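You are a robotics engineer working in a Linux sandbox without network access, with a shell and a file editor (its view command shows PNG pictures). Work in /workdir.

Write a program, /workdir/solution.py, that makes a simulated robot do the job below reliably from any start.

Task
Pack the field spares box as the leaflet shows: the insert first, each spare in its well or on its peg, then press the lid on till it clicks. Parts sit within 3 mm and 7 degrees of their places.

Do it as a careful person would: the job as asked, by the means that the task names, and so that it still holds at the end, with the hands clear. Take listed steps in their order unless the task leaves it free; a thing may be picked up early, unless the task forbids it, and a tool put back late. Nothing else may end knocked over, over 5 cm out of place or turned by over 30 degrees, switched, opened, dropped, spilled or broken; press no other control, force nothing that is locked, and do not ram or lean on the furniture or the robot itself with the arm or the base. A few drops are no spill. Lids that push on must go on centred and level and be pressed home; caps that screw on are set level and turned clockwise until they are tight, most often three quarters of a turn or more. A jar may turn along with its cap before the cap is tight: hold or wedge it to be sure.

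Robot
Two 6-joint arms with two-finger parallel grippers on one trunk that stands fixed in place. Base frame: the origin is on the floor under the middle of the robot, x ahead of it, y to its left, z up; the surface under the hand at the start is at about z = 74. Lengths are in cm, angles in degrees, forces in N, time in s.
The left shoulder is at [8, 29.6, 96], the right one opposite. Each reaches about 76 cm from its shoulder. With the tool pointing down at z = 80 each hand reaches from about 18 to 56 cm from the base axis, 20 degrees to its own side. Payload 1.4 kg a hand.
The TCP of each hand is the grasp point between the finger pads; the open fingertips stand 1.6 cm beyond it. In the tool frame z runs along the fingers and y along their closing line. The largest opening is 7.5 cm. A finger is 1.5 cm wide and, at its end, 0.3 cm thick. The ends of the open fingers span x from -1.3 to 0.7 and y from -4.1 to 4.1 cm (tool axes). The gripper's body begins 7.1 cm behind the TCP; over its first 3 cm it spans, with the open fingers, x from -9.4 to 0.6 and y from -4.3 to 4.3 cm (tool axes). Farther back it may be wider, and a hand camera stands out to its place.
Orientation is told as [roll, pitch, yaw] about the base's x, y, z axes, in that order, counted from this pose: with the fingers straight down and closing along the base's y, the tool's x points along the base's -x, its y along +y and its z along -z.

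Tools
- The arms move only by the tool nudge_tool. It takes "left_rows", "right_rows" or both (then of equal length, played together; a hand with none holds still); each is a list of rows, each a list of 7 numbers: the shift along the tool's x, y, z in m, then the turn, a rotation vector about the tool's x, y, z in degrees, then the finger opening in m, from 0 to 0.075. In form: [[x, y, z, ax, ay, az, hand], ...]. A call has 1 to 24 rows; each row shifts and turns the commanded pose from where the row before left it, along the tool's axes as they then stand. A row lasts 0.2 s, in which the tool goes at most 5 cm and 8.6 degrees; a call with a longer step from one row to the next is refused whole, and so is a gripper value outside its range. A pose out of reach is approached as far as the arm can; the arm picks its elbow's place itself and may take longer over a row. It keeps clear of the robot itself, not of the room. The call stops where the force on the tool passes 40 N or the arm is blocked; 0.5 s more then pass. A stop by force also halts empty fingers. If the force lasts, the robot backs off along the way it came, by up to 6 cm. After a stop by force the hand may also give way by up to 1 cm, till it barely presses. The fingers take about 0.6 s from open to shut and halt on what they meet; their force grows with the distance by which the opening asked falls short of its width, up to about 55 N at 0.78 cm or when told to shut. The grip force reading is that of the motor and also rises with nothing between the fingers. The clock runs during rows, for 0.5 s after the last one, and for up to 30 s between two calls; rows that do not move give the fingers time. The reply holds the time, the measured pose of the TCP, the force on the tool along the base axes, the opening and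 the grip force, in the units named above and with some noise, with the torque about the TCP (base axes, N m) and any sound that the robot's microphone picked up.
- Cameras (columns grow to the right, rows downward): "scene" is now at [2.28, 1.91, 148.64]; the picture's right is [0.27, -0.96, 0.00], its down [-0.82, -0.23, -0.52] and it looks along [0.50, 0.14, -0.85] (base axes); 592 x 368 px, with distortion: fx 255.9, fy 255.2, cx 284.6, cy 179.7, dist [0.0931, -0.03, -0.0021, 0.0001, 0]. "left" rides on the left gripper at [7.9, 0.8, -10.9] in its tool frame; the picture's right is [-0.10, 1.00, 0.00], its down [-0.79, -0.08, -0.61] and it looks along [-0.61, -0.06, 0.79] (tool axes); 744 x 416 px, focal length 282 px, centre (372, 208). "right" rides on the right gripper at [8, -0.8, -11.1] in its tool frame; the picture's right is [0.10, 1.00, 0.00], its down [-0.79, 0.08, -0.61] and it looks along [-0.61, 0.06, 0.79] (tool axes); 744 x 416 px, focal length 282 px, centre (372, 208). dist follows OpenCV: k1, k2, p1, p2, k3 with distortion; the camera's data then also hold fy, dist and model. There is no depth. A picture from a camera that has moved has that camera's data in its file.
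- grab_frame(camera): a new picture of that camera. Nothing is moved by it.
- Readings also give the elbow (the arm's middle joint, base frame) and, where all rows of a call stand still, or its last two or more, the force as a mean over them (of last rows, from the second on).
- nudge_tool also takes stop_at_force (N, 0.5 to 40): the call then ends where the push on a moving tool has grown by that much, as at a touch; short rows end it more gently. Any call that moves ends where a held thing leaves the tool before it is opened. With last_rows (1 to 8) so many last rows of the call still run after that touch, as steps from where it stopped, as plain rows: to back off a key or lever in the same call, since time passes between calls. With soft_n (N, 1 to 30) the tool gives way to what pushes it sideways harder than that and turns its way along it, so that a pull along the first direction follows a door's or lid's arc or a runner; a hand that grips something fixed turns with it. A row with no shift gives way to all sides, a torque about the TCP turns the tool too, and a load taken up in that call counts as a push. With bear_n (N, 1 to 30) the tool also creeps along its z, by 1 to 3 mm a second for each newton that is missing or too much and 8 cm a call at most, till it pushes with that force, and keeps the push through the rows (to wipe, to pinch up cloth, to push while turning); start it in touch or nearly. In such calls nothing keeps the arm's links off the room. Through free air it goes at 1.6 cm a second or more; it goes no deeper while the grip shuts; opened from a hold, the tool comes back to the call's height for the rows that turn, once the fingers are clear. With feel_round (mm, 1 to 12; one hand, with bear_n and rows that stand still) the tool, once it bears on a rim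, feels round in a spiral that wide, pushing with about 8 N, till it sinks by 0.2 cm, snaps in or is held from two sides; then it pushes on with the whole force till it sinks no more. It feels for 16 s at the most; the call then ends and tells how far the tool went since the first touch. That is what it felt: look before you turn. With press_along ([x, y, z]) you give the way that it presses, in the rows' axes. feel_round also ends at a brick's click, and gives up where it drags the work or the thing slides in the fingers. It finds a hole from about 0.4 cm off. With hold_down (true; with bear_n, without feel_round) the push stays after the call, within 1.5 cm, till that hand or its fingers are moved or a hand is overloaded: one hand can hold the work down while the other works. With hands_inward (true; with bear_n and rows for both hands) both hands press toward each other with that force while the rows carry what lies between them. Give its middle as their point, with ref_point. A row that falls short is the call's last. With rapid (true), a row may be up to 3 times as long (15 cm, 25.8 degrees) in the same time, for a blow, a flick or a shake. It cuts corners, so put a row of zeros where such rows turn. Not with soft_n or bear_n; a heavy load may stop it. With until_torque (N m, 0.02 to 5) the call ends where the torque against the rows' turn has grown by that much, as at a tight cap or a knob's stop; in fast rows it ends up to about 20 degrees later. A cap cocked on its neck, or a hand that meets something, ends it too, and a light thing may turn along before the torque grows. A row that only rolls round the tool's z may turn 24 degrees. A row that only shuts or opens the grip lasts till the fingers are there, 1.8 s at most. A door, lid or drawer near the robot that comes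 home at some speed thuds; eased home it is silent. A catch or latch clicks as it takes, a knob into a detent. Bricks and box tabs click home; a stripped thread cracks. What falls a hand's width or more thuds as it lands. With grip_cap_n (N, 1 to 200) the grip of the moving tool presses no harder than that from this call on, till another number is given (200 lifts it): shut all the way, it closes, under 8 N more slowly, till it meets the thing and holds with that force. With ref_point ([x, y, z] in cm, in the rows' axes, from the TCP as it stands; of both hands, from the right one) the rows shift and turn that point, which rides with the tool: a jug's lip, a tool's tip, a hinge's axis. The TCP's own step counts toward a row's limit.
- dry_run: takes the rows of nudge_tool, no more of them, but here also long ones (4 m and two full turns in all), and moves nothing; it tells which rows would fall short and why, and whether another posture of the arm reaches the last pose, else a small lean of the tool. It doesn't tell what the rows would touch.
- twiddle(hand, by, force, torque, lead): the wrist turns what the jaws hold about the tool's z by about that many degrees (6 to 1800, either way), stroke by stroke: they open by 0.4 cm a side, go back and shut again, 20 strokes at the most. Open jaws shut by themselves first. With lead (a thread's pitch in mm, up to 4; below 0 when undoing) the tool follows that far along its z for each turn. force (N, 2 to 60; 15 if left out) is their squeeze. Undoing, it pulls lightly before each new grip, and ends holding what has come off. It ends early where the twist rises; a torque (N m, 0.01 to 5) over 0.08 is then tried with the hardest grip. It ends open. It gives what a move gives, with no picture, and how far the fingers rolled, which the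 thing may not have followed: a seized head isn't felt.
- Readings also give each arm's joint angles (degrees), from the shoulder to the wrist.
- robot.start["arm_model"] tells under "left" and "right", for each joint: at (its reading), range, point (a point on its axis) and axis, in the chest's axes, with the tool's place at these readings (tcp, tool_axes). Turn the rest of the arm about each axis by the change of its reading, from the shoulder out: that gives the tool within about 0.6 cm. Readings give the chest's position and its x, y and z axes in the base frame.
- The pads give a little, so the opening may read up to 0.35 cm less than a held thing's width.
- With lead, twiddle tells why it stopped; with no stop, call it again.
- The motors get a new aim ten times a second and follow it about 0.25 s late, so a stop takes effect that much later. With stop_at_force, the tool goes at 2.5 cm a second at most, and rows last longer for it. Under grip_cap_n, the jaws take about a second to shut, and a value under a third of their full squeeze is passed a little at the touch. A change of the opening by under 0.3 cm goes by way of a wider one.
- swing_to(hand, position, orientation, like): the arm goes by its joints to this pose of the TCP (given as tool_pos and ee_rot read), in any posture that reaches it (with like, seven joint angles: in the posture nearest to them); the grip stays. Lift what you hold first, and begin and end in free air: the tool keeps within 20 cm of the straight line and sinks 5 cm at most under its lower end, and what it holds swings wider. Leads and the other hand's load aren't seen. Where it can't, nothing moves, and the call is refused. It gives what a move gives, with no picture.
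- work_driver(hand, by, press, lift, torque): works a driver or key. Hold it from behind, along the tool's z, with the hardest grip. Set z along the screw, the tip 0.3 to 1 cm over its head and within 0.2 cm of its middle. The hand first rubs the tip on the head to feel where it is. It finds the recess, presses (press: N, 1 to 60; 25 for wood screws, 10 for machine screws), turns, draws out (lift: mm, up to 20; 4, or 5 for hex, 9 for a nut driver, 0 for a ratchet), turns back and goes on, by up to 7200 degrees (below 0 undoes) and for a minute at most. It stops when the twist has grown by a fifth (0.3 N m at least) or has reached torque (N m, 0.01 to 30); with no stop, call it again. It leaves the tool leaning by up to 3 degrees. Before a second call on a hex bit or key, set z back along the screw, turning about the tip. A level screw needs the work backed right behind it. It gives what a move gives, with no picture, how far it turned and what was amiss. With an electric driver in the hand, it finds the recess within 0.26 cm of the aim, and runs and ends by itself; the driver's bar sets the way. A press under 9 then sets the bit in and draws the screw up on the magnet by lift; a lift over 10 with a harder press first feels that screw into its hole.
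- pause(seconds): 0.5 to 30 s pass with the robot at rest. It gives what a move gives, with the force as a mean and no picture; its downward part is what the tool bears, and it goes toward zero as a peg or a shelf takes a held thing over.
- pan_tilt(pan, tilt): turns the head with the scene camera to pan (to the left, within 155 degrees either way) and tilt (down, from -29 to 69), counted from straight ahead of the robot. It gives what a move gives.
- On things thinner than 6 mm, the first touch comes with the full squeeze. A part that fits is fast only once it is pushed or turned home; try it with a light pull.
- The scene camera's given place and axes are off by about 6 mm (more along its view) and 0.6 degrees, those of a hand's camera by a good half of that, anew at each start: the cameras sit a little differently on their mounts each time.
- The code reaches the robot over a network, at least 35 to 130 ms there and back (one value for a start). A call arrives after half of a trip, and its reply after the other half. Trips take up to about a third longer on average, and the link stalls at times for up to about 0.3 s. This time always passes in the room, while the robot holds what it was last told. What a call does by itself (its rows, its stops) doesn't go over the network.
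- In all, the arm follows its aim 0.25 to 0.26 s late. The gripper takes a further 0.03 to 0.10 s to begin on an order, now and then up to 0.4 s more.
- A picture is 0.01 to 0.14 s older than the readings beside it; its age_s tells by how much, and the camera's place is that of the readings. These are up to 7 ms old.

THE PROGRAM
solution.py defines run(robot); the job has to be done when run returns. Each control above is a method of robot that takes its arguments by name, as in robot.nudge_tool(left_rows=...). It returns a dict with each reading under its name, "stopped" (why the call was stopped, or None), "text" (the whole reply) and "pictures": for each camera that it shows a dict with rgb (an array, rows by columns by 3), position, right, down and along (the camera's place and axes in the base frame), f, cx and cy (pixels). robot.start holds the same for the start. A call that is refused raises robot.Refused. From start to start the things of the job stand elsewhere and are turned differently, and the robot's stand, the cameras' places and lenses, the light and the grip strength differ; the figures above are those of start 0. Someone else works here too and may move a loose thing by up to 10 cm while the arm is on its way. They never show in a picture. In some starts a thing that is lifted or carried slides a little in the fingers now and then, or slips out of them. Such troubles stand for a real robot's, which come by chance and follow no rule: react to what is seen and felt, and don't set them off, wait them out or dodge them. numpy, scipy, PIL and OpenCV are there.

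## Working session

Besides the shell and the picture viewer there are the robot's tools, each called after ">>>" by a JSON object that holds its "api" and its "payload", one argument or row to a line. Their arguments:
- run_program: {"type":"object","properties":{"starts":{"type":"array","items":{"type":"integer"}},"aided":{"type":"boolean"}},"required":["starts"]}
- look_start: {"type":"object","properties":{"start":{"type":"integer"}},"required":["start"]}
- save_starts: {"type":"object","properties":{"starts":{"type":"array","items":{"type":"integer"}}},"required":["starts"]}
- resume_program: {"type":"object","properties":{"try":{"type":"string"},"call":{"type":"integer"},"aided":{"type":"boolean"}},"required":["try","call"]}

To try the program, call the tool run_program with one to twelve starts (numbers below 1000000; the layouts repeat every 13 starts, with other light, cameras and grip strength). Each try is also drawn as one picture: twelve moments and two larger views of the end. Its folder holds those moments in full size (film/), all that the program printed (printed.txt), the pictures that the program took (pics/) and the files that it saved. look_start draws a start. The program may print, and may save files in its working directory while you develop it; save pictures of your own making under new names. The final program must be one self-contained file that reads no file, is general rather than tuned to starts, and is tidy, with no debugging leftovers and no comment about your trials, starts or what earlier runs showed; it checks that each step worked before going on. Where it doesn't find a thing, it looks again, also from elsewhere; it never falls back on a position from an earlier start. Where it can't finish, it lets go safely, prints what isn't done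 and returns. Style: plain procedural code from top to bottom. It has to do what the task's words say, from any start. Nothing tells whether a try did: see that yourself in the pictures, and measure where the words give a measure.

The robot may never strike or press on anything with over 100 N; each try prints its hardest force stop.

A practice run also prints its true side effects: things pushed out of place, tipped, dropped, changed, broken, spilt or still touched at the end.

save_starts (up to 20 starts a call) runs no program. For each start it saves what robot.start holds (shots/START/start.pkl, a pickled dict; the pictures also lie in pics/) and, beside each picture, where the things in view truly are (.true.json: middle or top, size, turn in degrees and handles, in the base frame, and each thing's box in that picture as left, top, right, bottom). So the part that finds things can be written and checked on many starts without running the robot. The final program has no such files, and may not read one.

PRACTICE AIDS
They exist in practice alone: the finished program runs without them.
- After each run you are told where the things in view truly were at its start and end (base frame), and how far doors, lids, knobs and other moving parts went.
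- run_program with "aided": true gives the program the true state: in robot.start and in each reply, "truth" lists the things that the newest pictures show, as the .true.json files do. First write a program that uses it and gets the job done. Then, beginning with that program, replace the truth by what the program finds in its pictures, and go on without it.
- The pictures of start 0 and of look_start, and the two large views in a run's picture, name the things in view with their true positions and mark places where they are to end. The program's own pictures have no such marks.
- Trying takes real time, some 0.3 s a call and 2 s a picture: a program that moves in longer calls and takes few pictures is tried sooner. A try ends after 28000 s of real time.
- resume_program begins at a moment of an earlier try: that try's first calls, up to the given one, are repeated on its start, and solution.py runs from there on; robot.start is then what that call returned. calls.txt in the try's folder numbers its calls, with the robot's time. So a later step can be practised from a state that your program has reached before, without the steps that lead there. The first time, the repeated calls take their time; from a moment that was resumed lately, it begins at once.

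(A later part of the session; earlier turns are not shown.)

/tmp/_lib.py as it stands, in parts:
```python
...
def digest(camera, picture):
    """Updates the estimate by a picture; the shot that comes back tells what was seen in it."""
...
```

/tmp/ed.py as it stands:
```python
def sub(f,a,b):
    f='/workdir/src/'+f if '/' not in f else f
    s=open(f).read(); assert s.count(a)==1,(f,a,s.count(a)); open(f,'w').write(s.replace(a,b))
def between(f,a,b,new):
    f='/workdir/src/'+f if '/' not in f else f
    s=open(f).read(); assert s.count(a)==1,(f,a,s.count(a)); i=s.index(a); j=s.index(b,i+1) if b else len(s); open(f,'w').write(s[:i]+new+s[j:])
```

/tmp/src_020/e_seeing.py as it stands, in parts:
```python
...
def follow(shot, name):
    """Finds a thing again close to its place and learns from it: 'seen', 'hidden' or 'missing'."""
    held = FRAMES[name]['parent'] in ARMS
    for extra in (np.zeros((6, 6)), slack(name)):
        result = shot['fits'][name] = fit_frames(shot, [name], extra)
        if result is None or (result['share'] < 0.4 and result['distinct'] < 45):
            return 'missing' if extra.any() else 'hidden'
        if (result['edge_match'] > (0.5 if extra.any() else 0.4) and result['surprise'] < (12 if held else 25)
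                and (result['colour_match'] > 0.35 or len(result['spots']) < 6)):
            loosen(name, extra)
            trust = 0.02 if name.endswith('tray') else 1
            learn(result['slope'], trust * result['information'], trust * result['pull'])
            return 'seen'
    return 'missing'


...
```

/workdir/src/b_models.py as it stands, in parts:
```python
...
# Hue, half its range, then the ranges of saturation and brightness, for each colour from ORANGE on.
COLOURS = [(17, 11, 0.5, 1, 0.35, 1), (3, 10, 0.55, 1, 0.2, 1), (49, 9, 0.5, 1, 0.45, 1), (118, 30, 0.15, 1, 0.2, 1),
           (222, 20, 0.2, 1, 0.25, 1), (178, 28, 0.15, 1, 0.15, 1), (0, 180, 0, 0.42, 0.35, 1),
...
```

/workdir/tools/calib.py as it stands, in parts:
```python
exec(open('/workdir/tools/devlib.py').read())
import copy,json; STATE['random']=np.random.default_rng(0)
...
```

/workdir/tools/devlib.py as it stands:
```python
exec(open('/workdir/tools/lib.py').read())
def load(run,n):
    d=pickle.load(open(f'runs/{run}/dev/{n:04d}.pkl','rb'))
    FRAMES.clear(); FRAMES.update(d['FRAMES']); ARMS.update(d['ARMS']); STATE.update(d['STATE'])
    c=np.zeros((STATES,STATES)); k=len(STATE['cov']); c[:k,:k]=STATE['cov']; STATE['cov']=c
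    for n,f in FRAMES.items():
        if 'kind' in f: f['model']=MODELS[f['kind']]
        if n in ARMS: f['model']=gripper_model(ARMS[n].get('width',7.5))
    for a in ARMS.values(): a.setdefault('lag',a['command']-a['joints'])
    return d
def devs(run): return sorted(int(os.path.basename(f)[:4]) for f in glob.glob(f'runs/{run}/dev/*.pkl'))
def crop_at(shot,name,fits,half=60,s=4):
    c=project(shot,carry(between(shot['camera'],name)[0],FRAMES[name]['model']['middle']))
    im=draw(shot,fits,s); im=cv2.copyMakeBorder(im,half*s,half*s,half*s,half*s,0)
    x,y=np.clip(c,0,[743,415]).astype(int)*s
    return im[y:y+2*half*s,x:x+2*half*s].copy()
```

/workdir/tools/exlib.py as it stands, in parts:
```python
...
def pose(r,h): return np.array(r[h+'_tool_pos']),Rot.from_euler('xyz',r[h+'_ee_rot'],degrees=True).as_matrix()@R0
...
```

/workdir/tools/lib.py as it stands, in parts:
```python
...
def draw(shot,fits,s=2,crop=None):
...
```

View /workdir/view/a.png

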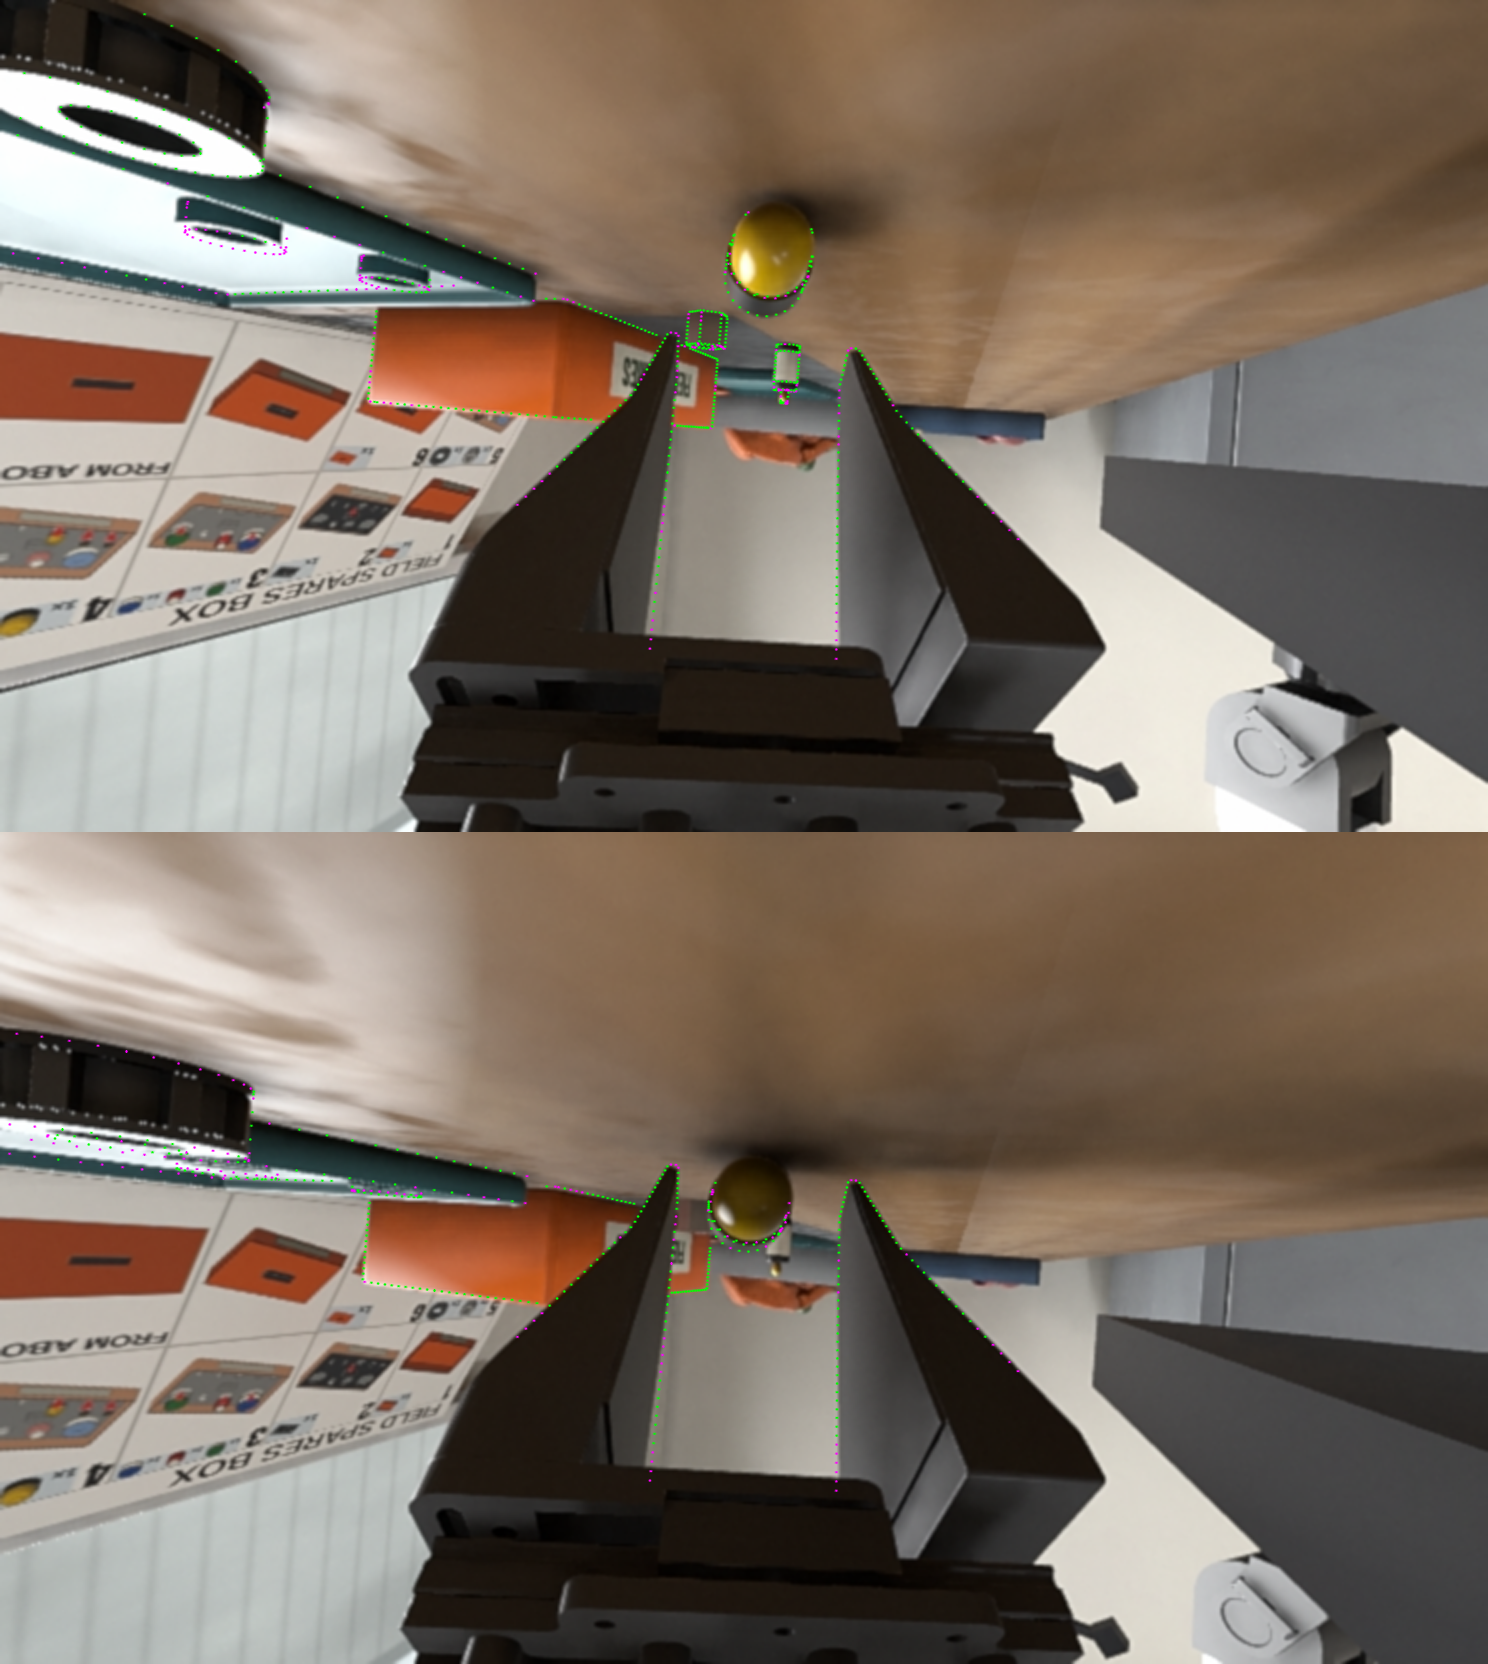

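```bash
cd /workdir; cat > /tmp/e3.py <<'EOF'
exec(open('/tmp/ed.py').read())
sub('b_models.py',"(49, 9, 0.5, 1, 0.45, 1)","(49, 9, 0.5, 1, 0.2, 1)")
sub('e_seeing.py',"and (result['colour_match'] > 0.35 or len(result['spots']) < 6)):","and (result['colour_match'] > 0.3 or result['edge_match'] > 0.7 or len(result['spots']) < 6)):")
EOF
python3 /tmp/e3.py; tools/mk.sh tools/dev.py; rm -rf /tmp/src_021; cp -r src /tmp/src_021
```

```text
1932 solution.py
```

>>> {"api": "run_program", "payload": {
  "starts": [0,4],
  "aided": true
}}

```text
start 0: the program ran to its end; ended at 1477 s after 1163 calls; force stops 0; side effects: none; picture: runs/021_start0/film.png
truly, at the start (base frame, cm): field spares box middle [53.0, 17.5, 76.9], turned 85.0 degrees; moulded insert middle [50.7, 45.7, 76.4], turned -88.0 degrees; starter cord reel middle [67.6, 21.1, 75.5], turned 146.0 degrees; fuel filter middle [38.3, 19.8, 75.8], turned -47.0 degrees; fuel filter middle [51.6, -12.8, 76.2], turned -25.0 degrees; mixing oil shot middle [57.6, -5.8, 76.4], turned -89.0 degrees; gear grease pot middle [69.7, -3.6, 75.6], turned -95.0 degrees; fuel primer middle [42.4, -17.7, 75.5], turned 64.0 degrees; rim sprocket middle [40.5, -9.6, 74.6], turned 123.0 degrees; long cover nut middle [39.8, 10.8, 74.8], turned 114.0 degrees; long cover nut middle [42.6, -22.0, 74.8], turned -168.0 degrees; spares box lid middle [64.5, 46.0, 75.7], turned -88.0 degrees; lid tray middle [57.6, 45.9, 74.6], turned -88.0 degrees; picking tray middle [54.5, -7.5, 74.6], turned -90.0 degrees
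truly, at the end (base frame, cm): field spares box middle [52.6, 17.7, 76.9], turned 87.0 degrees; spares box lid middle [52.6, 17.7, 80.6], turned -93.0 degrees; orange t-shirt middle [53.1, 67.4, 77.6], its own corners (two of the hem, then the upper outer ends) [[45.3, 72.0, 74.6], [62.2, 72.7, 74.7], [58.3, 68.7, 74.6], [50.5, 66.8, 74.5]], the middle of its top edge [61.9, 64.0, 75.7], 18% lying open; lid tray middle [57.6, 45.9, 74.6], turned -88.0 degrees
=== lid left 36 90 cost 4.8 open 7.5 [64.17 46.4  74.35] -> box [52.13 18.03 79.21]
[1077 1391s] look left lef:80/0 lid:99/3
[1079 1393s] look left lef:80/0 lid:77/23
[1084 1397s] look left lef:80/0 lid:88/2
[1094 1406s] grasp [ 1.7  -0.66  1.39  0.34 -0.32  0.45] true [64.5, 46.0] z74.4 yaw-88.0 tilt0 | est [64.16 46.4  74.36] yaw91.6 tilt0.1
[1095 1407s] gripped 5.95 6.0 54.9
[1098 1410s] look left lid:99/6
[1098 1410s] lifted [-0.02 -1.98  2.48  0.63  0.08  0.08] true [64.0, 45.8] z81.9 yaw-88.0 tilt2 | est [63.77 46.07 82.09] yaw91.1 tilt1.7
[1098 1410s] CHECKPOINT held
[1101 1416s] look left box:106/2 lid:98/1 ins:89/7 fil:79/2
[1104 1418s] look left box:101/6 lid:98/1
[1112 1426s] inched miss 1.47 [ 2.89 -0.34  4.34 -0.14  0.1  -0.  ] lag [-0.24 -0.19 -0.74 -1.02  0.49 -0.33] 
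[1113 1426s] look left box:100/4 lid:98/0
[1113 1426s] lined miss 1.02 [ 2.25 -0.51  3.8  -0.17  0.14  0.05] lag [-0.19 -0.18 -0.77 -1.04  0.52 -0.38] 
[1122 1433s] inched miss 0.29 [ 1.04 -0.18  2.76  0.01  0.36 -0.06] lag [ 0.36 -0.2  -0.88 -1.06  0.5  -0.29] 
[1123 1433s] look left box:100/2 lid:98/0
[1123 1433s] lined miss 0.54 [ 0.87  0.21  2.38 -0.07  0.35  0.1 ] lag [ 0.43 -0.24 -0.88 -1.02  0.55 -0.37] 
[1123 1433s] CHECKPOINT hover
[1133 1442s] dipped miss 2.50 [ 0.71 -0.03 -4.78  0.23  0.83  0.03] lag [ 0.31  2.7  -0.74 -0.56  0.4  -0.33] F [-5.6, 2.0, 5.0] 
[1137 1445s] look left lef:80/0 lid:88/2
[1137 1445s] rests [0.05 0.02 0.88 0.01 0.06 0.11] true [52.6, 17.6] z79.3 yaw-92.0 tilt0 | est [52.13 18.06 79.3 ] yaw87.4 tilt0.1
[1137 1445s] CHECKPOINT done
[1140 1450s] look left lef:70/0 lid:89/18
[1142 1451s] look left lef:70/0 lid:99/4
[1151 1460s] press 6 [0.5, 0.4, 5.0] [-0.25 -0.08 -0.43] [-0.04  1.52  1.06  0.99  0.08  0.05]
[1152 1461s] press 9 [1.8, 0.2, 7.3] [-0.22 -0.12 -0.39] [0.   2.65 1.55 1.38 0.14 0.11]
[1153 1462s] press 12 [0.8, 0.0, 8.1] [-0.24 -0.16 -0.41] [0.   3.66 2.01 1.8  0.18 0.05]
[1154 1463s] press 15 [3.4, -0.5, 13.1] [-0.18 -0.11 -0.42] [0.12 4.6  2.73 2.16 0.19 0.08]
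[1155 1464s] press 18 [0.5, -1.2, 14.6] [-0.19 -0.04 -0.45] [0.14 5.65 3.18 2.52 0.29 0.05]
[1156 1466s] press 21 [0.4, -0.8, 17.5] [-0.19 -0.1  -0.49] [-0.05  6.59  3.84  2.9   0.21  0.04]
[1157 1466s] TEXT None ['heard: snap']
[1157 1467s] press 24 [2.2, -1.5, 20.3] [-0.2  -0.06 -0.59] [0.09 7.61 4.24 3.4  0.29 0.04]
[1158 1468s] press 27 [0.7, 0.3, 23.2] [-0.33 -0.05 -0.75] [0.01 8.57 4.75 3.57 0.32 0.04]
[1161 1471s] look left lef:70/0 lid:109/2
The lid has clicked home.

start 4: the program ran to its end; ended at 1723 s after 1266 calls; force stops 0; side effects: none; picture: runs/021_start4/film.png
truly, at the start (base frame, cm): field spares box middle [41.2, 28.8, 76.9], turned -161.0 degrees; moulded insert middle [50.7, 55.2, 76.4], turned -91.0 degrees; starter cord reel middle [66.1, 30.6, 75.5], turned 57.0 degrees; fuel filter middle [46.3, 14.8, 75.8], turned -87.0 degrees; fuel filter middle [69.6, -10.5, 75.8], turned 174.0 degrees; mixing oil shot middle [39.0, 11.2, 76.0], turned -148.0 degrees; gear grease pot middle [60.3, 18.4, 75.6], turned 160.0 degrees; fuel primer middle [71.0, 2.1, 75.5], turned 83.0 degrees; rim sprocket middle [54.0, -12.8, 74.6], turned -5.0 degrees; long cover nut middle [33.9, 4.0, 74.8], turned 94.0 degrees; long cover nut middle [40.0, 2.0, 74.8], turned 40.0 degrees; spares box lid middle [64.6, 55.0, 75.7], turned -91.0 degrees
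truly, at the end (base frame, cm): field spares box middle [41.3, 28.6, 76.9], turned -162.0 degrees; spares box lid middle [41.3, 28.6, 80.6], turned -162.0 degrees; lid tray middle [57.7, 55.1, 74.6], turned -91.0 degrees
[ 4.65 -3.89 -0.08  0.01  0.01  0.01] true [28.6, -5.5] z74.0 yaw135.0 tilt0 | est [28.05 -5.6  73.99] yaw-45.0 tilt0.0
[1197 1642s] look left lef:80/0 box:99/4 ins:98/1 ree:99/1 pot:95/2 oil:89/0 fil:75/0 fil:78/0 pri:96/0 spr:109/0 nut:69/0 nut:79/0
[1197 1642s] ===== lid left 0 0 cost 0.2 open 3.6 [28.05 -5.6  73.99] -> box [40.97 28.56 79.16]
[1200 1648s] look left lef:80/0 lid:109/1
[1203 1652s] look left lef:80/0 lid:109/5
[1208 1657s] look left lef:70/0 lid:99/3
[1210 1659s] grasp [ 0.45 -0.5   0.71  0.07 -0.13  0.36] true [28.6, -5.5] z74.0 yaw135.0 tilt0 | est [28.13 -5.62 73.98] yaw-44.9 tilt0.1
[1211 1660s] gripped 1.33 1.35 54.7
[1214 1664s] look left lid:97/0
[1214 1664s] lifted [-0.07  0.02  0.42  0.19  0.39  0.38] true [28.4, -5.3] z82.2 yaw135.0 tilt1 | est [27.95 -5.35 82.32] yaw-45.1 tilt0.8
[1214 1664s] CHECKPOINT held
[1218 1672s] look left lid:88/2
[1220 1674s] look left lid:98/1
[1226 1679s] inched miss 0.45 [ 0.98  0.16  2.12 -0.25  0.43  0.19] lag [-0.19 -0.01 -0.07  0.05  0.28 -0.5 ] 
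[1227 1679s] look left lid:98/1
[1227 1679s] lined miss 0.55 [ 1.18  0.35  1.88 -0.27  0.44  0.08] lag [-0.16 -0.05 -0.06  0.08  0.29 -0.42] 
[1227 1679s] CHECKPOINT hover
[1236 1687s] dipped miss 1.10 [-1.46  0.2  -4.02 -0.16  1.38  0.1 ] lag [-0.23  2.39 -0.09  0.15  0.17 -0.5 ] F [-3.2, -0.1, 4.5] 
[1240 1691s] look left lef:70/0 lid:98/2
[1240 1691s] rests [-0.15  0.08  1.11 -0.02  0.11 -0.03] true [41.3, 28.6] z79.3 yaw-162.0 tilt0 | est [40.84 28.59 79.27] yaw18.2 tilt0.1
[1240 1691s] CHECKPOINT done
[1243 1694s] look left lef:80/0 lid:97/4
[1246 1697s] look left lef:80/0 lid:95/1
[1254 1705s] press 6 [-0.1, 0.3, 5.2] [-0.06 -0.01 -0.45] [-0.02  1.05  0.83 -0.   -0.   -0.24]
[1255 1706s] press 9 [0.0, -0.4, 6.5] [-0.07 -0.02 -0.45] [ 0.03  1.8   1.24  0.04  0.17 -0.2 ]
[1256 1708s] press 12 [0.7, -0.9, 7.5] [-0.06  0.1  -0.47] [ 0.24  2.52  1.69  0.12  0.27 -0.19]
[1257 1709s] press 15 [0.8, -1.0, 10.5] [-0.06  0.09 -0.49] [-0.    3.21  2.24  0.03  0.28 -0.32]
[1258 1710s] press 18 [0.8, 0.3, 14.5] [-0.06  0.03 -0.47] [-0.07  4.03  2.66  0.07  0.42 -0.29]
[1259 1711s] press 21 [3.0, 0.8, 17.2] [-0.07  0.08 -0.48] [ 0.16  4.69  3.17  0.06  0.6  -0.31]
[1260 1711s] TEXT None ['heard: snap']
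[1260 1713s] press 24 [1.3, 0.5, 19.9] [-0.09  0.02 -0.62] [-0.1   5.36  3.4   0.42  0.58 -0.37]
[1261 1714s] press 27 [0.7, 0.1, 22.2] [-0.12  0.04 -0.64] [ 0.06  6.13  4.11  0.08  0.7  -0.33]
[1264 1717s] look left lef:80/0 lid:97/3
The lid has clicked home.
```

```bash
cd /workdir; cat > tools/sum.py <<'EOF'
import sys,re
for run in sys.argv[1:]:
    print('##',run); cur=None; rows=[]
    for l in open(f'/workdir/runs/{run}/printed.txt'):
        m=re.match(r'\[(\d+) (\d+)s\] (\S+)(.*)',l)
        if m and m[3]=='=====':
            t=re.match(r' (.*?) (left|right) (-?\d+) (\d+) cost (\S+) open \S+ \[\s*(\S+)\s+(\S+)\s+\S+\s*\] -> (\w+)',m[4])
            cur=dict(h=f"{m[1]:>4} {t[1]} {t[2][0]}{t[3]} c{t[5]} ({float(t[6]):.0f},{float(t[7]):.0f})>{t[8][:3]}",n=int(m[1]),l=0,d=0,x=[]); rows.append(cur)
        elif cur is None:
            if not m: print(l.strip()[:150])
        elif m and m[3]=='lined': cur['l']+=1
        elif m and m[3]=='dipped': cur['d']+=1
        elif m and m[3]=='gripped': cur['h']+=' w'+m[4].split()[0]
        elif m and m[3]=='TEXT': cur['x'].append(re.sub(r'; the commanded pose.*','',m[4].replace('None','').strip())[:70])
        elif m and m[3]=='FOUND': cur['x'].append('FOUND'+' '.join(m[4].split()[:3]))
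        elif not m: cur['x'].append(re.sub(r'Setback with the [^:]*:','!!',l.strip())[:90])
        if m: last=int(m[1])
    for a,b in zip(rows,rows[1:]+[dict(n=last)]): print(a['h'],f"calls {b['n']-a['n']}",f"L{a['l']} D{a['d']}" if a['l'] else '',' | '.join(a['x']))
EOF
python3 tools/sum.py 021_start0 021_start4; ls runs/021_start0/dev | wc -l
```

```text
## 021_start0
  23 insert l16 c0.8 (50,46)>box w3.36 calls 56 L1 D1 
  79 pot r53 c12.4 (69,-3)>Non w3.5 calls 49  
 128 pot l36 c5.0 (33,5)>ins w3.5 calls 66 L2 D1 
 194 oil l36 c6.4 (57,-6)>ins w2.45 calls 54 L1 D1 
 248 reel l42 c8.5 (67,21)>ins w4.09 calls 57 L1 D1 
 305 primer r30 c4.5 (42,-17)>Non w2.06 calls 46  
 351 primer l8 c0.3 (28,-5)>ins w2.06 calls 59 L2 D1 
 410 filter 1 r16 c6.8 (51,-12)>Non w1.36 calls 39  
 449 filter 1 l-8 c3.5 (28,0)>ins w1.36 calls 54  !! the insert is not where it was
 503 filter 1 l0 c5.8 (33,-10)>ins w1.4 calls 82 L2 D1 !! it is not in the fingers as it should be
 585 filter 1 l8 c4.6 (33,-5)>ins w1.36 calls 67 L1 D0 !! it is not in the fingers as it should be
 652 filter 1 l16 c6.1 (33,-5)>ins w1.36 calls 86 L2 D2 
 738 filter 2 l0 c4.5 (38,20)>ins w1.36 calls 61 L2 D1 
 799 nut 1 l0 c3.9 (39,11)>ins w1.78 calls 60 L2 D1 
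 859 nut 2 r0 c7.0 (42,-22)>Non w1.78 calls 47  
 906 nut 2 l0 c3.9 (33,-5)>ins w1.78 calls 84 L2 D1 
 990 sprocket l24 c5.0 (40,-9)>ins w3.22 calls 84 L2 D1 
1074 lid l36 c4.8 (64,46)>box w5.95 calls 87 L2 D1 ['heard: snap'] | The lid has clicked home.
## 021_start4
  23 insert l-8 c2.4 (50,55)>box w0.95 calls 106 L7 D4 
 129 pot l36 c5.2 (60,18)>ins w3.47 calls 64 L2 D1 
 193 oil l0 c0.5 (38,11)>ins w2.45 calls 50 L1 D1 
 243 reel l47 c9.6 (66,31)>Non w4.08 calls 45  
 288 reel l-8 c5.5 (29,-1)>ins w4.05 calls 72 L4 D1 
 360 primer l53 c16.3 (71,2)>Non w2.07 calls 65  
 425 primer l16 c2.1 (28,-0)>ins w2.07 calls 44 L1 D1 
 469 filter 1 r58 c7.9 (69,-10)>Non w1.39 calls 56  !! the hand could not rise
 525 filter 1 l8 c3.7 (39,-4)>ins w1.39 calls 60 L1 D1 
 585 filter 2 l8 c4.7 (46,15)>ins w1.39 calls 71 L2 D1 
 656 nut 1 l0 c4.0 (33,4)>ins calls 24  !! it is not where it was | FOUNDnut 1 1.37
 680 nut 1 l16 c4.6 (40,-4)>ins w1.8 calls 72 L3 D1 
 752 nut 2 l16 c3.0 (40,2)>ins w1.8 calls 47 L1 D1 
 799 sprocket r24 c6.0 (54,-13)>Non w3.2 calls 40  
 839 sprocket l0 c2.7 (38,5)>ins w3.2 calls 52 L1 D1 
 891 lid l55 c5.1 (64,55)>Non w5.92 calls 67  ["left hand out of reach, approached as far as the arm can: row 1 (row | !! a pose was out of reach
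 958 lid l53 c5.1 (64,55)>Non w5.92 calls 58  ["left hand out of reach, approached as far as the arm can: row 1 (row | !! a pose was out of reach
1016 lid l51 c5.3 (65,55)>Non w5.92 calls 66  ["left hand out of reach, approached as far as the arm can: row 1 (row | !! a pose was out of reach
1082 lid l58 c5.4 (64,55)>Non w5.92 calls 47  ["left hand out of reach, approached as far as the arm can: row 14 (ro | !! a pose was out of reach
1129 lid l47 c5.9 (65,55)>Non w5.92 calls 68  ["left hand out of reach, approached as far as the arm can: row 2 (row | !! a pose was out of reach
1197 lid l0 c0.2 (28,-6)>box w1.33 calls 67 L1 D1 ['heard: snap'] | The lid has clicked home.
186
```

View /workdir/runs/021_start0/film.png

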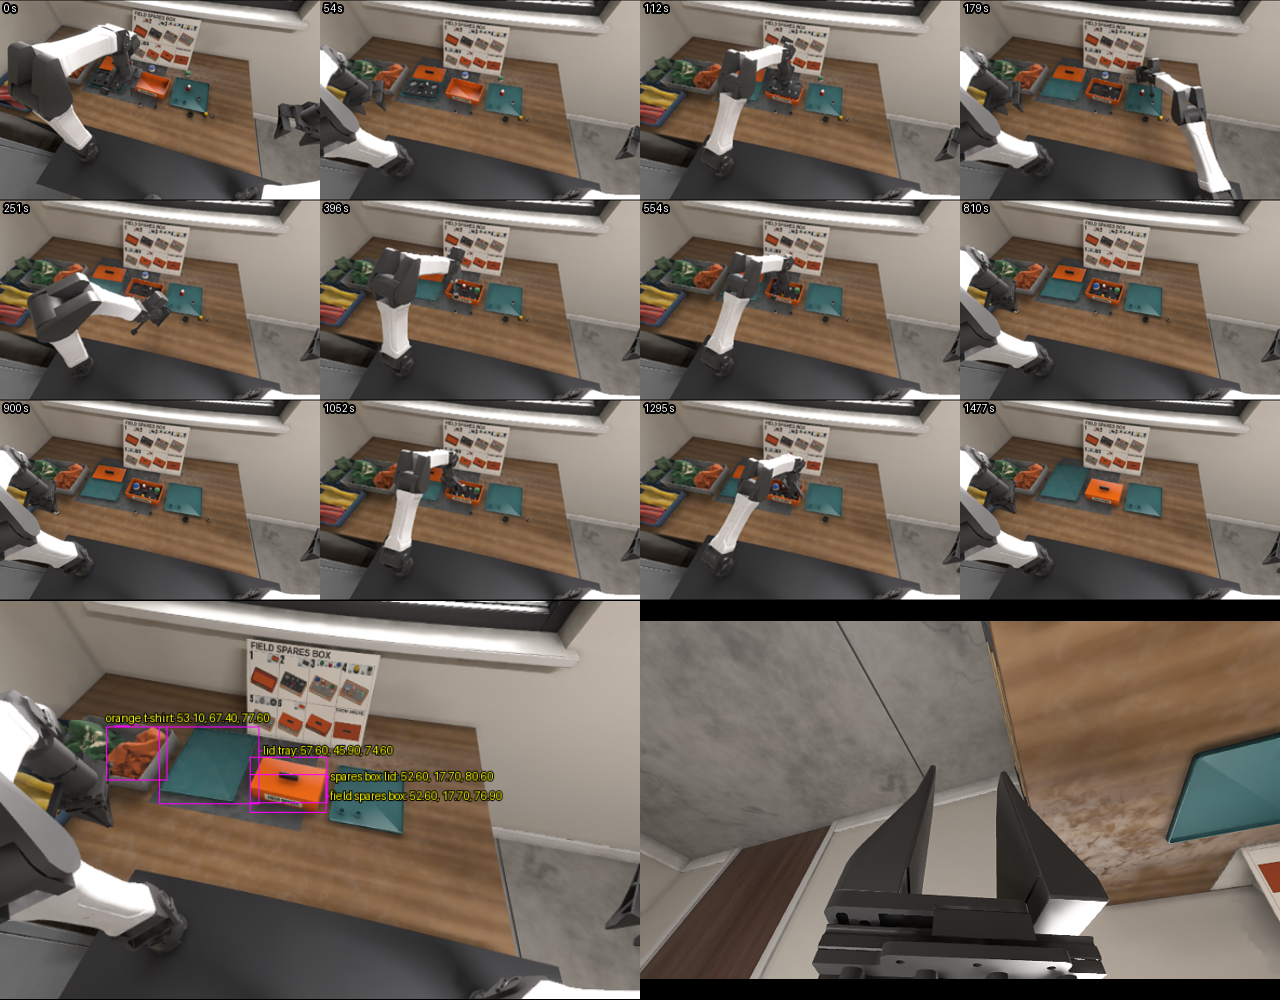

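```bash
cd /workdir; awk -F'[][ ]' '($2>=465 && $2<=492) || ($2>=535&&$2<=572)|| ($2>=615&&$2<=640)|| ($2>=680&&$2<=738)' runs/021_start0/printed.txt | cut -c1-200
```

```text
[465 678s] look left box:97/15 ins:89/17 pot:94/8 fil:89/2 nut:99/8
[465 678s] lifted [-0.47  1.82 -0.47  0.72 -0.56  0.06] true [28.5, -0.3] z82.8 yaw4.0 tilt1 | est [28.14  0.04 82.67] yaw30.2 tilt1.2
[465 678s] CHECKPOINT held
[468 684s] look left box:99/14 lid:109/5 ins:77/6 ree:89/1 fil:68/2 fil:89/5 nut:79/8
[470 686s] look left box:99/1 ins:59/1 ree:78/1 fil:68/0 fil:89/1 nut:89/5
[473 689s] look left box:95/13 ins?!:69/2 fil:75/0 fil:89/4 nut:89/6
[484 704s] look scene box:78/1 lid:98/1 ins:68/3 ree:89/0 pot:88/0 oil:49/0 fil:55/1 fil:58/0 spr:89/1 nut:69/0 nut:69/0
[488 723s] look left fil:68/1 spr:99/1 nut:89/0
[536 778s] inched miss 0.63 [ 2.16 -0.41  3.35  0.09 -0.11 -0.18] lag [ 0.28  0.17 -0.43  0.02  0.3   0.43] 
[537 778s] look left box:87/3 ins:88/4 fil:64/0 fil:89/1 pri:86/0 spr:99/0 nut:89/0 nut:80/1
[537 778s] lined miss 1.21 [ 2.73 -0.37  3.29 -0.04 -0.09 -0.05] lag [ 0.3   0.14 -0.36  0.07  0.34  0.4 ] 
[545 787s] inched miss 0.43 [ 1.13 -0.62  2.63  0.13  0.16 -0.17] lag [ 0.25  0.16 -0.46 -0.03  0.27  0.41] 
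[546 787s] look left box:87/10 ins:88/4 fil:54/0 fil:89/3 pri:75/0 spr:99/1 nut:89/0 nut:70/0
[546 787s] lined miss 0.58 [ 1.73 -0.36  2.52  0.02  0.13 -0.03] lag [ 0.23  0.14 -0.4   0.01  0.33  0.35] 
[546 787s] CHECKPOINT hover
[552 792s] dipped miss 0.90 [-1.   -0.13 -3.71  0.2   0.9  -0.18] lag [ 0.2   2.12 -0.45  0.08  0.31  0.45] F [-0.3, 0.2, 1.4] 
[554 793s] look left box:82/0 fil?!:34/1 fil:89/0 spr:99/1 nut:89/0 nut:70/1
[555 793s] look left box:81/1 fil?!:33/6 fil:89/0 spr:99/0 nut:89/0 nut:80/1
[566 810s] look scene box:78/1 lid:98/2 ins:68/5 ree:99/1 pot:88/0 oil:59/0 fil:55/0 fil:58/0 spr:69/1 nut:59/0 nut:69/0
[570 825s] look left box:99/6 lid:109/1 fil:48/1 fil:79/0 spr:109/4 nut:89/1 nut:89/1
[616 882s] inched miss 0.22 [ 2.01 -0.27  3.85  0.01  0.11  0.04] lag [-0.37  0.2  -0.48 -0.2  -0.57  0.19] 
[617 882s] look left box:99/8 ins:76/1 oil:79/1 fil:45/0 fil:99/2
[617 882s] lined miss 1.29 [ 3.12 -0.87  4.27 -0.04  0.03  0.02] lag [-0.39  0.18 -0.43 -0.19 -0.52  0.16] 
[620 885s] inched miss 0.04 [ 1.63 -0.25  3.42  0.03  0.19  0.  ] lag [-0.35  0.24 -0.09 -0.11 -0.57  0.21] 
[621 885s] look left box:99/10 ins:77/2 oil:79/0 fil?!:46/1 fil:99/1
[622 885s] look left box:99/1 ins:76/1 oil:78/0 fil?!:35/2 fil:99/0
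[632 900s] look scene box:78/1 lid:98/2 ins:68/4 ree:89/0 pot:88/0 oil:59/0 fil:67/0 fil:58/0 spr:79/1 nut:69/0 nut:59/0
[636 917s] look left box:90/5 fil:66/0 spr:109/1 nut:79/0
[681 970s] look left box:99/2 lid:89/3 ins:89/1 ree:89/7 oil:89/3 fil:68/0 fil:79/17
[697 983s] inched miss 1.05 [-0.1  -0.19  2.01 -0.01  0.09 -0.27] lag [ 0.29  0.16 -0.09 -0.31  0.2   0.38] 
[698 983s] look left box:99/13 lid:89/2 ins:89/1 ree:89/5 oil:89/2 fil:68/0 fil:79/6 pri:79/4
[698 983s] lined miss 0.42 [ 0.73 -0.41  2.19 -0.13  0.22 -0.03] lag [ 0.19  0.13 -0.1  -0.33  0.28  0.29] 
[698 983s] CHECKPOINT hover
[706 990s] dipped miss 0.31 [-0.63  0.38 -1.44  0.12  0.52 -0.13] lag [ 0.19  2.97 -0.12 -0.19  0.05  0.33] F [-1.4, 0.1, 3.5] 
[708 991s] look left box:99/2 lid:89/10 ins:89/0 ree:89/6 oil:89/1 fil:78/0 fil:79/12 pri:88/1
[720 1002s] inched miss 0.40 [ 2.13 -0.63  5.04  0.07  0.08 -0.32] lag [-0.36  0.17 -0.44  0.07  0.24 -0.63] 
[721 1002s] look left box:99/6 lid:89/0 ins:89/0 ree:99/1 oil:89/4 fil:68/0 fil:79/1 pri:89/1
[721 1002s] lined miss 0.59 [ 2.45 -0.86  5.07 -0.05  0.22 -0.16] lag [-0.36  0.16 -0.49  0.04  0.31 -0.67] 
[721 1002s] CHECKPOINT hover
[730 1010s] dipped miss 2.21 [-1.42  1.19 -7.06  0.4   1.44 -0.24] lag [-0.29  2.06 -0.43  0.41  0.   -0.56] F [-2.2, 1.4, 1.0] 
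[733 1012s] look left box:99/5 ins:99/14 ree:99/1 oil:89/6 fil:67/0 fil:79/1 pri:69/0
[733 1012s] pushed  [ 0.61  0.82 -0.14  0.4   1.22 -0.36] lag [-0.07  1.95  0.6  -1.75  0.05 -0.2 ] F [-1.1, 0.1, 2.5] true [50.1, 25.6] z74.8 yaw-168.0 tilt2 | est [49.67 26.06 74.69] yaw-140.1 tilt1
[738 1017s] look left lef:70/0 box:79/21 lid:99/2 ins:79/0 ree:79/22 oil:89/2 fil:68/1
[738 1017s] rests [ 0.16 -0.26  0.19  0.11  0.44 -0.66] true [49.8, 25.7] z74.7 yaw-167.0 tilt0 | est [49.28 26.08 74.72] yaw-138.4 tilt0.4
[738 1017s] CHECKPOINT done
[738 1017s] ===== filter 2 left 0 0 cost 4.5 open 3.7 [37.88 20.11 74.  ] -> insert [49.14 22.67 74.7 ]
```

```bash
cd /workdir; awk -F'[][ ]' '($2>=23 && $2<=129) || ($2>=485&&$2<=525)|| ($2>=656&&$2<=680)|| ($2>=891&&$2<=958)' runs/021_start4/printed.txt | grep -v 'inched\|CHECK' | cut -c1-220;  grep TEXT runs/021_start4/printed.txt | cut -c1-400
```

```text
[23 67s] look left lef:80/1 box:79/17 lid:77/8 ins:99/23 ree:76/2 pot:88/10 oil:89/6 fil:57/3 fil:78/0 pri:88/1 nut:99/4 nut:99/1
[23 67s] ===== insert left -8 0 cost 2.4 open 3.1 [50.5  55.33 74.37] -> box [41.  28.7 74.4]
[26 83s] look left lef:70/4 lid:109/2 ins:99/2
[28 85s] look left lef:60/4 lid:109/3 ins:99/1
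[30 87s] look left lef:70/3 lid:99/1 ins:99/1
[31 88s] grasp [ 0.25  0.82 -0.17 -0.19  0.06  0.01] true [50.7, 55.2] z74.4 yaw-91.0 tilt0 | est [50.53 55.28 74.38] yaw-91.2 tilt0.0
[32 90s] gripped 0.95 0.9 54.2
[36 94s] look left lid:109/6 ins:99/2
[36 94s] lifted [-0.26  0.01  0.15 -0.14  0.1   0.06] true [50.7, 55.2] z82.8 yaw-91.0 tilt1 | est [50.53 55.16 82.93] yaw-91.1 tilt0.8
[40 104s] look left ins:99/1 pot:89/6 oil:89/0 fil:78/0 pri:99/0 nut:99/0
[42 106s] look left ins:99/0 pot:99/1 oil:89/0 fil:89/0 pri:99/1
[47 110s] look left ins:99/0 pot:89/1 oil:89/1 fil:89/0 pri:99/1
[47 110s] lined miss 0.99 [ 3.55  0.07  5.49 -0.01 -0.15  0.15] lag [-0.31 -0.01 -0.38  0.58  0.25  0.4 ] 
[52 114s] look left ins:99/0 pot:89/1 oil:89/0 fil:89/0 pri:99/1
[52 114s] lined miss 0.85 [ 3.34  0.2   5.39  0.03 -0.09  0.18] lag [-0.29 -0.04 -0.38  0.55  0.21  0.37] 
[60 121s] dipped miss 1.09 [1.51 0.43 1.32 0.08 0.57 0.27] lag [-0.28  2.54 -0.43  0.62  0.15  0.29] F [-4.4, -0.2, 2.8] 
[62 122s] look left ins:99/0 pot:99/5 oil:89/1 fil:89/0 pri:99/0
[70 129s] look left ins:99/0 pot:89/1 oil:89/1 fil:89/0 pri:99/0
[70 129s] lined miss 0.96 [ 2.67 -0.31  3.74  0.05  0.05  0.12] lag [-0.35 -1.01 -0.39  0.66  0.2  -0.49] 
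[78 136s] look left ins:99/0 pot:89/0 oil:89/0 fil:89/0 pri:99/0
[78 136s] lined miss 0.95 [ 0.49 -0.19  2.8   0.07  0.36  0.14] lag [ 0.27 -1.01 -0.47  0.69  0.17 -0.51] 
[85 141s] look left ins:99/0 pot:89/0 oil:89/0 fil:89/0 pri:99/0
[85 141s] lined miss 0.36 [ 2.02 -0.04  3.64  0.1   0.12  0.14] lag [-0.4  -0.95 -0.16  0.71  0.15 -0.48] 
[92 148s] dipped miss 0.67 [1.2  0.08 1.38 0.12 0.46 0.21] lag [-0.39  2.54 -0.17  0.77  0.13 -0.55] F [-2.5, -0.2, 2.6] 
[94 149s] look left ins:99/0 pot:89/0 oil:89/0 fil:88/0 pri:99/0
[98 152s] look left ins:99/0 pot:89/1 oil:89/0 fil:88/0 pri:99/0
[98 152s] lined miss 0.33 [1.66 0.08 3.18 0.12 0.32 0.15] lag [-0.33 -1.02 -0.1   0.56  0.15 -0.59] 
[105 158s] dipped miss 1.17 [1.73 0.07 1.35 0.14 0.66 0.15] lag [-0.35  2.55 -0.02  0.52  0.12 -0.62] F [-4.1, 1.4, 3.5] 
[107 160s] look left ins:89/0 pot:89/1 oil:89/0 fil:88/0 pri:99/0
[113 165s] look left ins:89/0 pot:89/2 oil:89/0 fil:89/0 pri:99/0
[113 165s] lined miss 0.41 [ 1.95 -0.17  4.65  0.06  0.03 -0.13] lag [-0.32 -1.09 -0.43  0.95  0.19 -0.5 ] 
[120 171s] dipped miss 1.34 [-2.79  0.59 -5.83  0.08  1.8  -0.1 ] lag [-0.35  0.94 -0.39  0.97  0.13 -0.55] F [-2.7, -0.1, -1.8] 
[124 176s] look left box:99/1 ins:99/0 fil:89/2 pri:99/1
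[124 176s] pushed  [-2.41 -0.7   2.61 -0.07  1.54  0.03] lag [ 0.06  2.36  1.04 -1.09 -0.06  0.1 ] F [-1.0, 0.8, 3.0] true [41.1, 28.8] z74.4 yaw19.0 tilt1 | est [40.5  28.78 74.62] yaw18.8 tilt1.5
[129 182s] look left lef:70/1 box:99/6 ins:99/1 pot:87/3 oil:89/1 fil:88/0 pri:99/3
[129 182s] rests [ 0.1   0.67  0.37 -0.13  0.02  0.09] true [41.1, 28.8] z74.4 yaw19.0 tilt0 | est [40.6  28.73 74.41] yaw18.9 tilt0.0
[129 182s] ===== pot left 36 0 cost 5.2 open 5.8 [59.85 18.35 73.95] -> insert [46.51 33.71 74.71]
[497 682s] look scene box:89/2 lid:84/6 ins:79/2 ree:89/1 pot:79/0 oil:57/0 fil:57/0 pri?!:35/0 spr:86/2 nut:59/0 nut:59/0
[501 700s] look right box:89/4 fil:79/11 fil:79/3 spr:89/1 nut:99/9 nut:89/1
[525 725s] look right rig:70/0 box:89/1 fil:99/1 fil:79/0 spr:99/1 nut:99/0
[525 725s] rests [ 7.79  5.38 -0.08 -0.    0.    0.61] true [39.1, -4.2] z74.0 yaw-176.0 tilt0 | est [38.67 -4.34 73.99] yaw10.6 tilt0.0
[525 725s] ===== filter 1 left 8 0 cost 3.7 open 3.7 [38.67 -4.34 73.99] -> insert [34.38 22.94 74.68]
[656 876s] look left lef:70/0 box:99/0 lid:97/2 ins:99/1 ree:99/2 oil:79/2 fil:79/0 fil:79/2 pri:94/0 nut:99/1
[656 876s] rests [-0.11  0.29 -0.16 -0.93  0.03  0.78] true [37.9, 24.2] z74.7 yaw-41.0 tilt0 | est [37.54 24.15 74.62] yaw49.7 tilt0.9
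[656 876s] ===== nut 1 left 0 0 cost 4.0 open 3.9 [33.49  3.89 73.97] -> insert [45.71 26.92 75.85]
[659 883s] look left lef:70/0 nut:99/1 nut:99/0
[661 886s] look left lef:70/0 nut:99/3
[663 888s] look left lef:80/0 nut?!:30/6
[676 908s] look scene box:89/3 lid:84/4 ree:99/1 pot:79/0 oil:57/0 fil?!:44/0 fil:67/0 pri:55/0 spr:86/2 nut:59/0
[680 920s] look left lef:90/0 box:90/2 spr:109/1 nut:99/2
[680 920s] FOUND nut 1 1.37 true [40.3, -3.5] z74.0 yaw94.0 tilt0 | est [39.88 -3.65 74.  ] yaw34.5 tilt0.0
[680 920s] ===== nut 1 left 16 0 cost 4.6 open 3.9 [39.88 -3.65 74.  ] -> insert [45.7  26.93 75.86]
[891 1186s] look left lef:80/0 box:99/5 lid:107/3 ins:89/1 ree:99/2 pot:94/2 oil:89/0 fil:77/1 fil:77/0 pri:85/0 spr:109/2 nut:79/0 nut:79/0
[891 1186s] ===== lid left 55 90 cost 5.1 open 7.5 [64.14 54.96 74.37] -> None [28. -5. 74.]
[894 1193s] look left lef:80/0 lid:109/6
[896 1196s] look left lef:80/0 lid:99/8
[908 1206s] look left lef:70/0 lid:89/4
[918 1215s] grasp [-0.94  0.32 -0.29  0.02 -0.17  0.62] true [64.6, 55.0] z74.4 yaw-91.0 tilt0 | est [64.14 54.96 74.37] yaw89.2 tilt0.1
[919 1217s] gripped 5.92 6.0 53.3
[922 1220s] look left lid:99/1
[922 1220s] lifted [-0.3  -0.36 -1.09  0.22  0.6   0.3 ] true [64.3, 54.8] z81.5 yaw-91.0 tilt1 | est [63.94 54.67 81.74] yaw88.9 tilt1.2
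[926 1231s] look left lid:99/1
[927 1231s] TEXT None ["left hand out of reach, approached as far as the arm can: row 1 (row 1: the arm would meet the robot's body; short by 1.8 cm and 3.0 degrees)"]
[937 1249s] look scene box:89/2 lid:75/2 ree:89/2 pot:69/0 oil:57/0 fil?!:45/0 fil:58/0 pri:55/0 spr:85/0 nut:59/0 nut:69/0
[940 1260s] look left lid:99/1
[955 1276s] look left lef:80/0 lid:99/1
[955 1276s] rests [ 0.08 -1.04  0.11 -0.04  0.02 -0.37] true [64.7, 55.0] z74.4 yaw-91.0 tilt0 | est [64.25 54.97 74.38] yaw88.8 tilt0.1
[958 1280s] look left lef:80/0 box:99/7 lid:107/3 ins:99/1 ree:99/1 pot:95/1 oil:89/0 fil:68/0 fil:78/0 pri:85/0 spr:99/1 nut:69/0 nut:69/0
[958 1280s] ===== lid left 53 90 cost 5.1 open 7.5 [64.25 54.98 74.38] -> None [28. -5. 74.]
[927 1231s] TEXT None ["left hand out of reach, approached as far as the arm can: row 1 (row 1: the arm would meet the robot's body; short by 1.8 cm and 3.0 degrees)"]
[981 1314s] TEXT None ["left hand out of reach, approached as far as the arm can: row 1 (row 1: the arm would meet the robot's body; short by 1.0 cm and 2.0 degrees)"]
[1040 1402s] TEXT None ["left hand out of reach, approached as far as the arm can: row 1 (row 1: the arm would meet the robot's body; short by 0.4 cm and 1.0 degrees)"]
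[1097 1487s] TEXT None ["left hand out of reach, approached as far as the arm can: row 14 (row 14: the arm would meet the robot's body; short by 0.7 cm and 1.0 degrees)"]
[1162 1582s] TEXT None ["left hand out of reach, approached as far as the arm can: row 2 (row 2: the arm would meet the robot's body; short by 0.5 cm and 0.0 degrees)"]
[1260 1711s] TEXT None ['heard: snap']
```

```bash
cd /workdir; export OMP_NUM_THREADS=1; cat > tools/ov.py <<'EOF'
# ov.py run,n ... : overlays in a 2-column sheet
exec(open('/workdir/tools/devlib.py').read())
ims=[]; S=float(os.environ.get('S',1.25))
for a in sys.argv[1:]:
    run,n=a.split(','); d=load(run,int(n)); shot=digest(d['camera'],d['picture'])
    im=draw(shot,{k:f for k,f in shot['fits'].items() if not k.endswith('tray')},2)
    im=cv2.resize(im,(int(744*S),int(416*S)),interpolation=cv2.INTER_AREA); cv2.putText(im,a,(5,18),0,.55,(0,255,255),1); ims.append(im)
    print(a,' '.join(f"{k}:{shot['status'].get(k,'-')[0]} e{f['edge_match']:.2f} c{f['colour_match']:.1f} s{f['surprise']:.0f} d{f['distinct']} sh{f['share']:.2f};" for k,f in shot['fits'].items() if f and not k.endswith('tray')))
if len(ims)%2: ims.append(ims[0]*0)
cv2.imwrite('view/a.png',np.vstack([np.hstack(ims[i:i+2]) for i in range(0,len(ims),2)]))
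EOF
python3 tools/ov.py 021_start0,473 021_start0,554 021_start0,621 021_start4,52
```

```text
021_start0,473 box:s e0.85 c0.5 s13 d150 sh0.56; lid:h e0.98 c0.9 s4 d27 sh0.14; insert:m e0.64 c1.0 s2 d44 sh0.09; reel:h e0.88 c0.7 s4 d35 sh0.39; filter 1:s e0.67 c0.5 s0 d39 sh0.63; filter 2:s e0.82 c1.0 s4 d61 sh1.00; nut 1:s e0.81 c1.0 s6 d44 sh1.00;
021_start0,554 box:s e0.76 c0.2 s0 d156 sh0.54; lid:h e0.94 c0.6 s11 d37 sh0.19; insert:h e0.83 c0.9 s2 d43 sh0.12; reel:h e0.82 c0.2 s0 d19 sh0.20; oil:h e0.49 c0.8 s0 d12 sh0.16; filter 1:m e0.32 c0.4 s1 d24 sh0.43; filter 2:s e0.80 c0.9 s0 d69 sh1.00; primer:h e0.74 c0.3 s0 d12 sh0.35; sprocket:s e0.90 c1.0 s1 d44 sh1.00; nut 1:s e0.81 c1.0 s0 d53 sh1.00; nut 2:s e0.74 c0.0 s1 d23 sh0.90;
021_start0,621 box:s e0.93 c1.0 s10 d114 sh0.42; insert:s e0.73 c0.7 s2 d67 sh0.23; reel:h e0.90 c1.0 s0 d33 sh0.37; pot:h e0.46 c0.2 s0 d11 sh0.19; oil:s e0.75 c0.9 s0 d50 sh0.74; filter 1:m e0.37 c0.6 s1 d24 sh0.42; filter 2:s e0.85 c1.0 s1 d48 sh1.00; primer:h e0.79 c0.8 s0 d7 sh0.20; nut 1:h e0.00 c0.0 s0 d6 sh0.13;
021_start4,52 lid:h e0.99 c0.8 s3 d22 sh0.18; insert:s e0.90 c1.0 s0 d224 sh0.55; pot:s e0.83 c0.9 s1 d58 sh1.00; oil:s e0.79 c0.9 s0 d86 sh1.00; filter 2:s e0.83 c0.9 s0 d45 sh1.00; primer:s e0.90 c0.9 s1 d35 sh1.00;
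```

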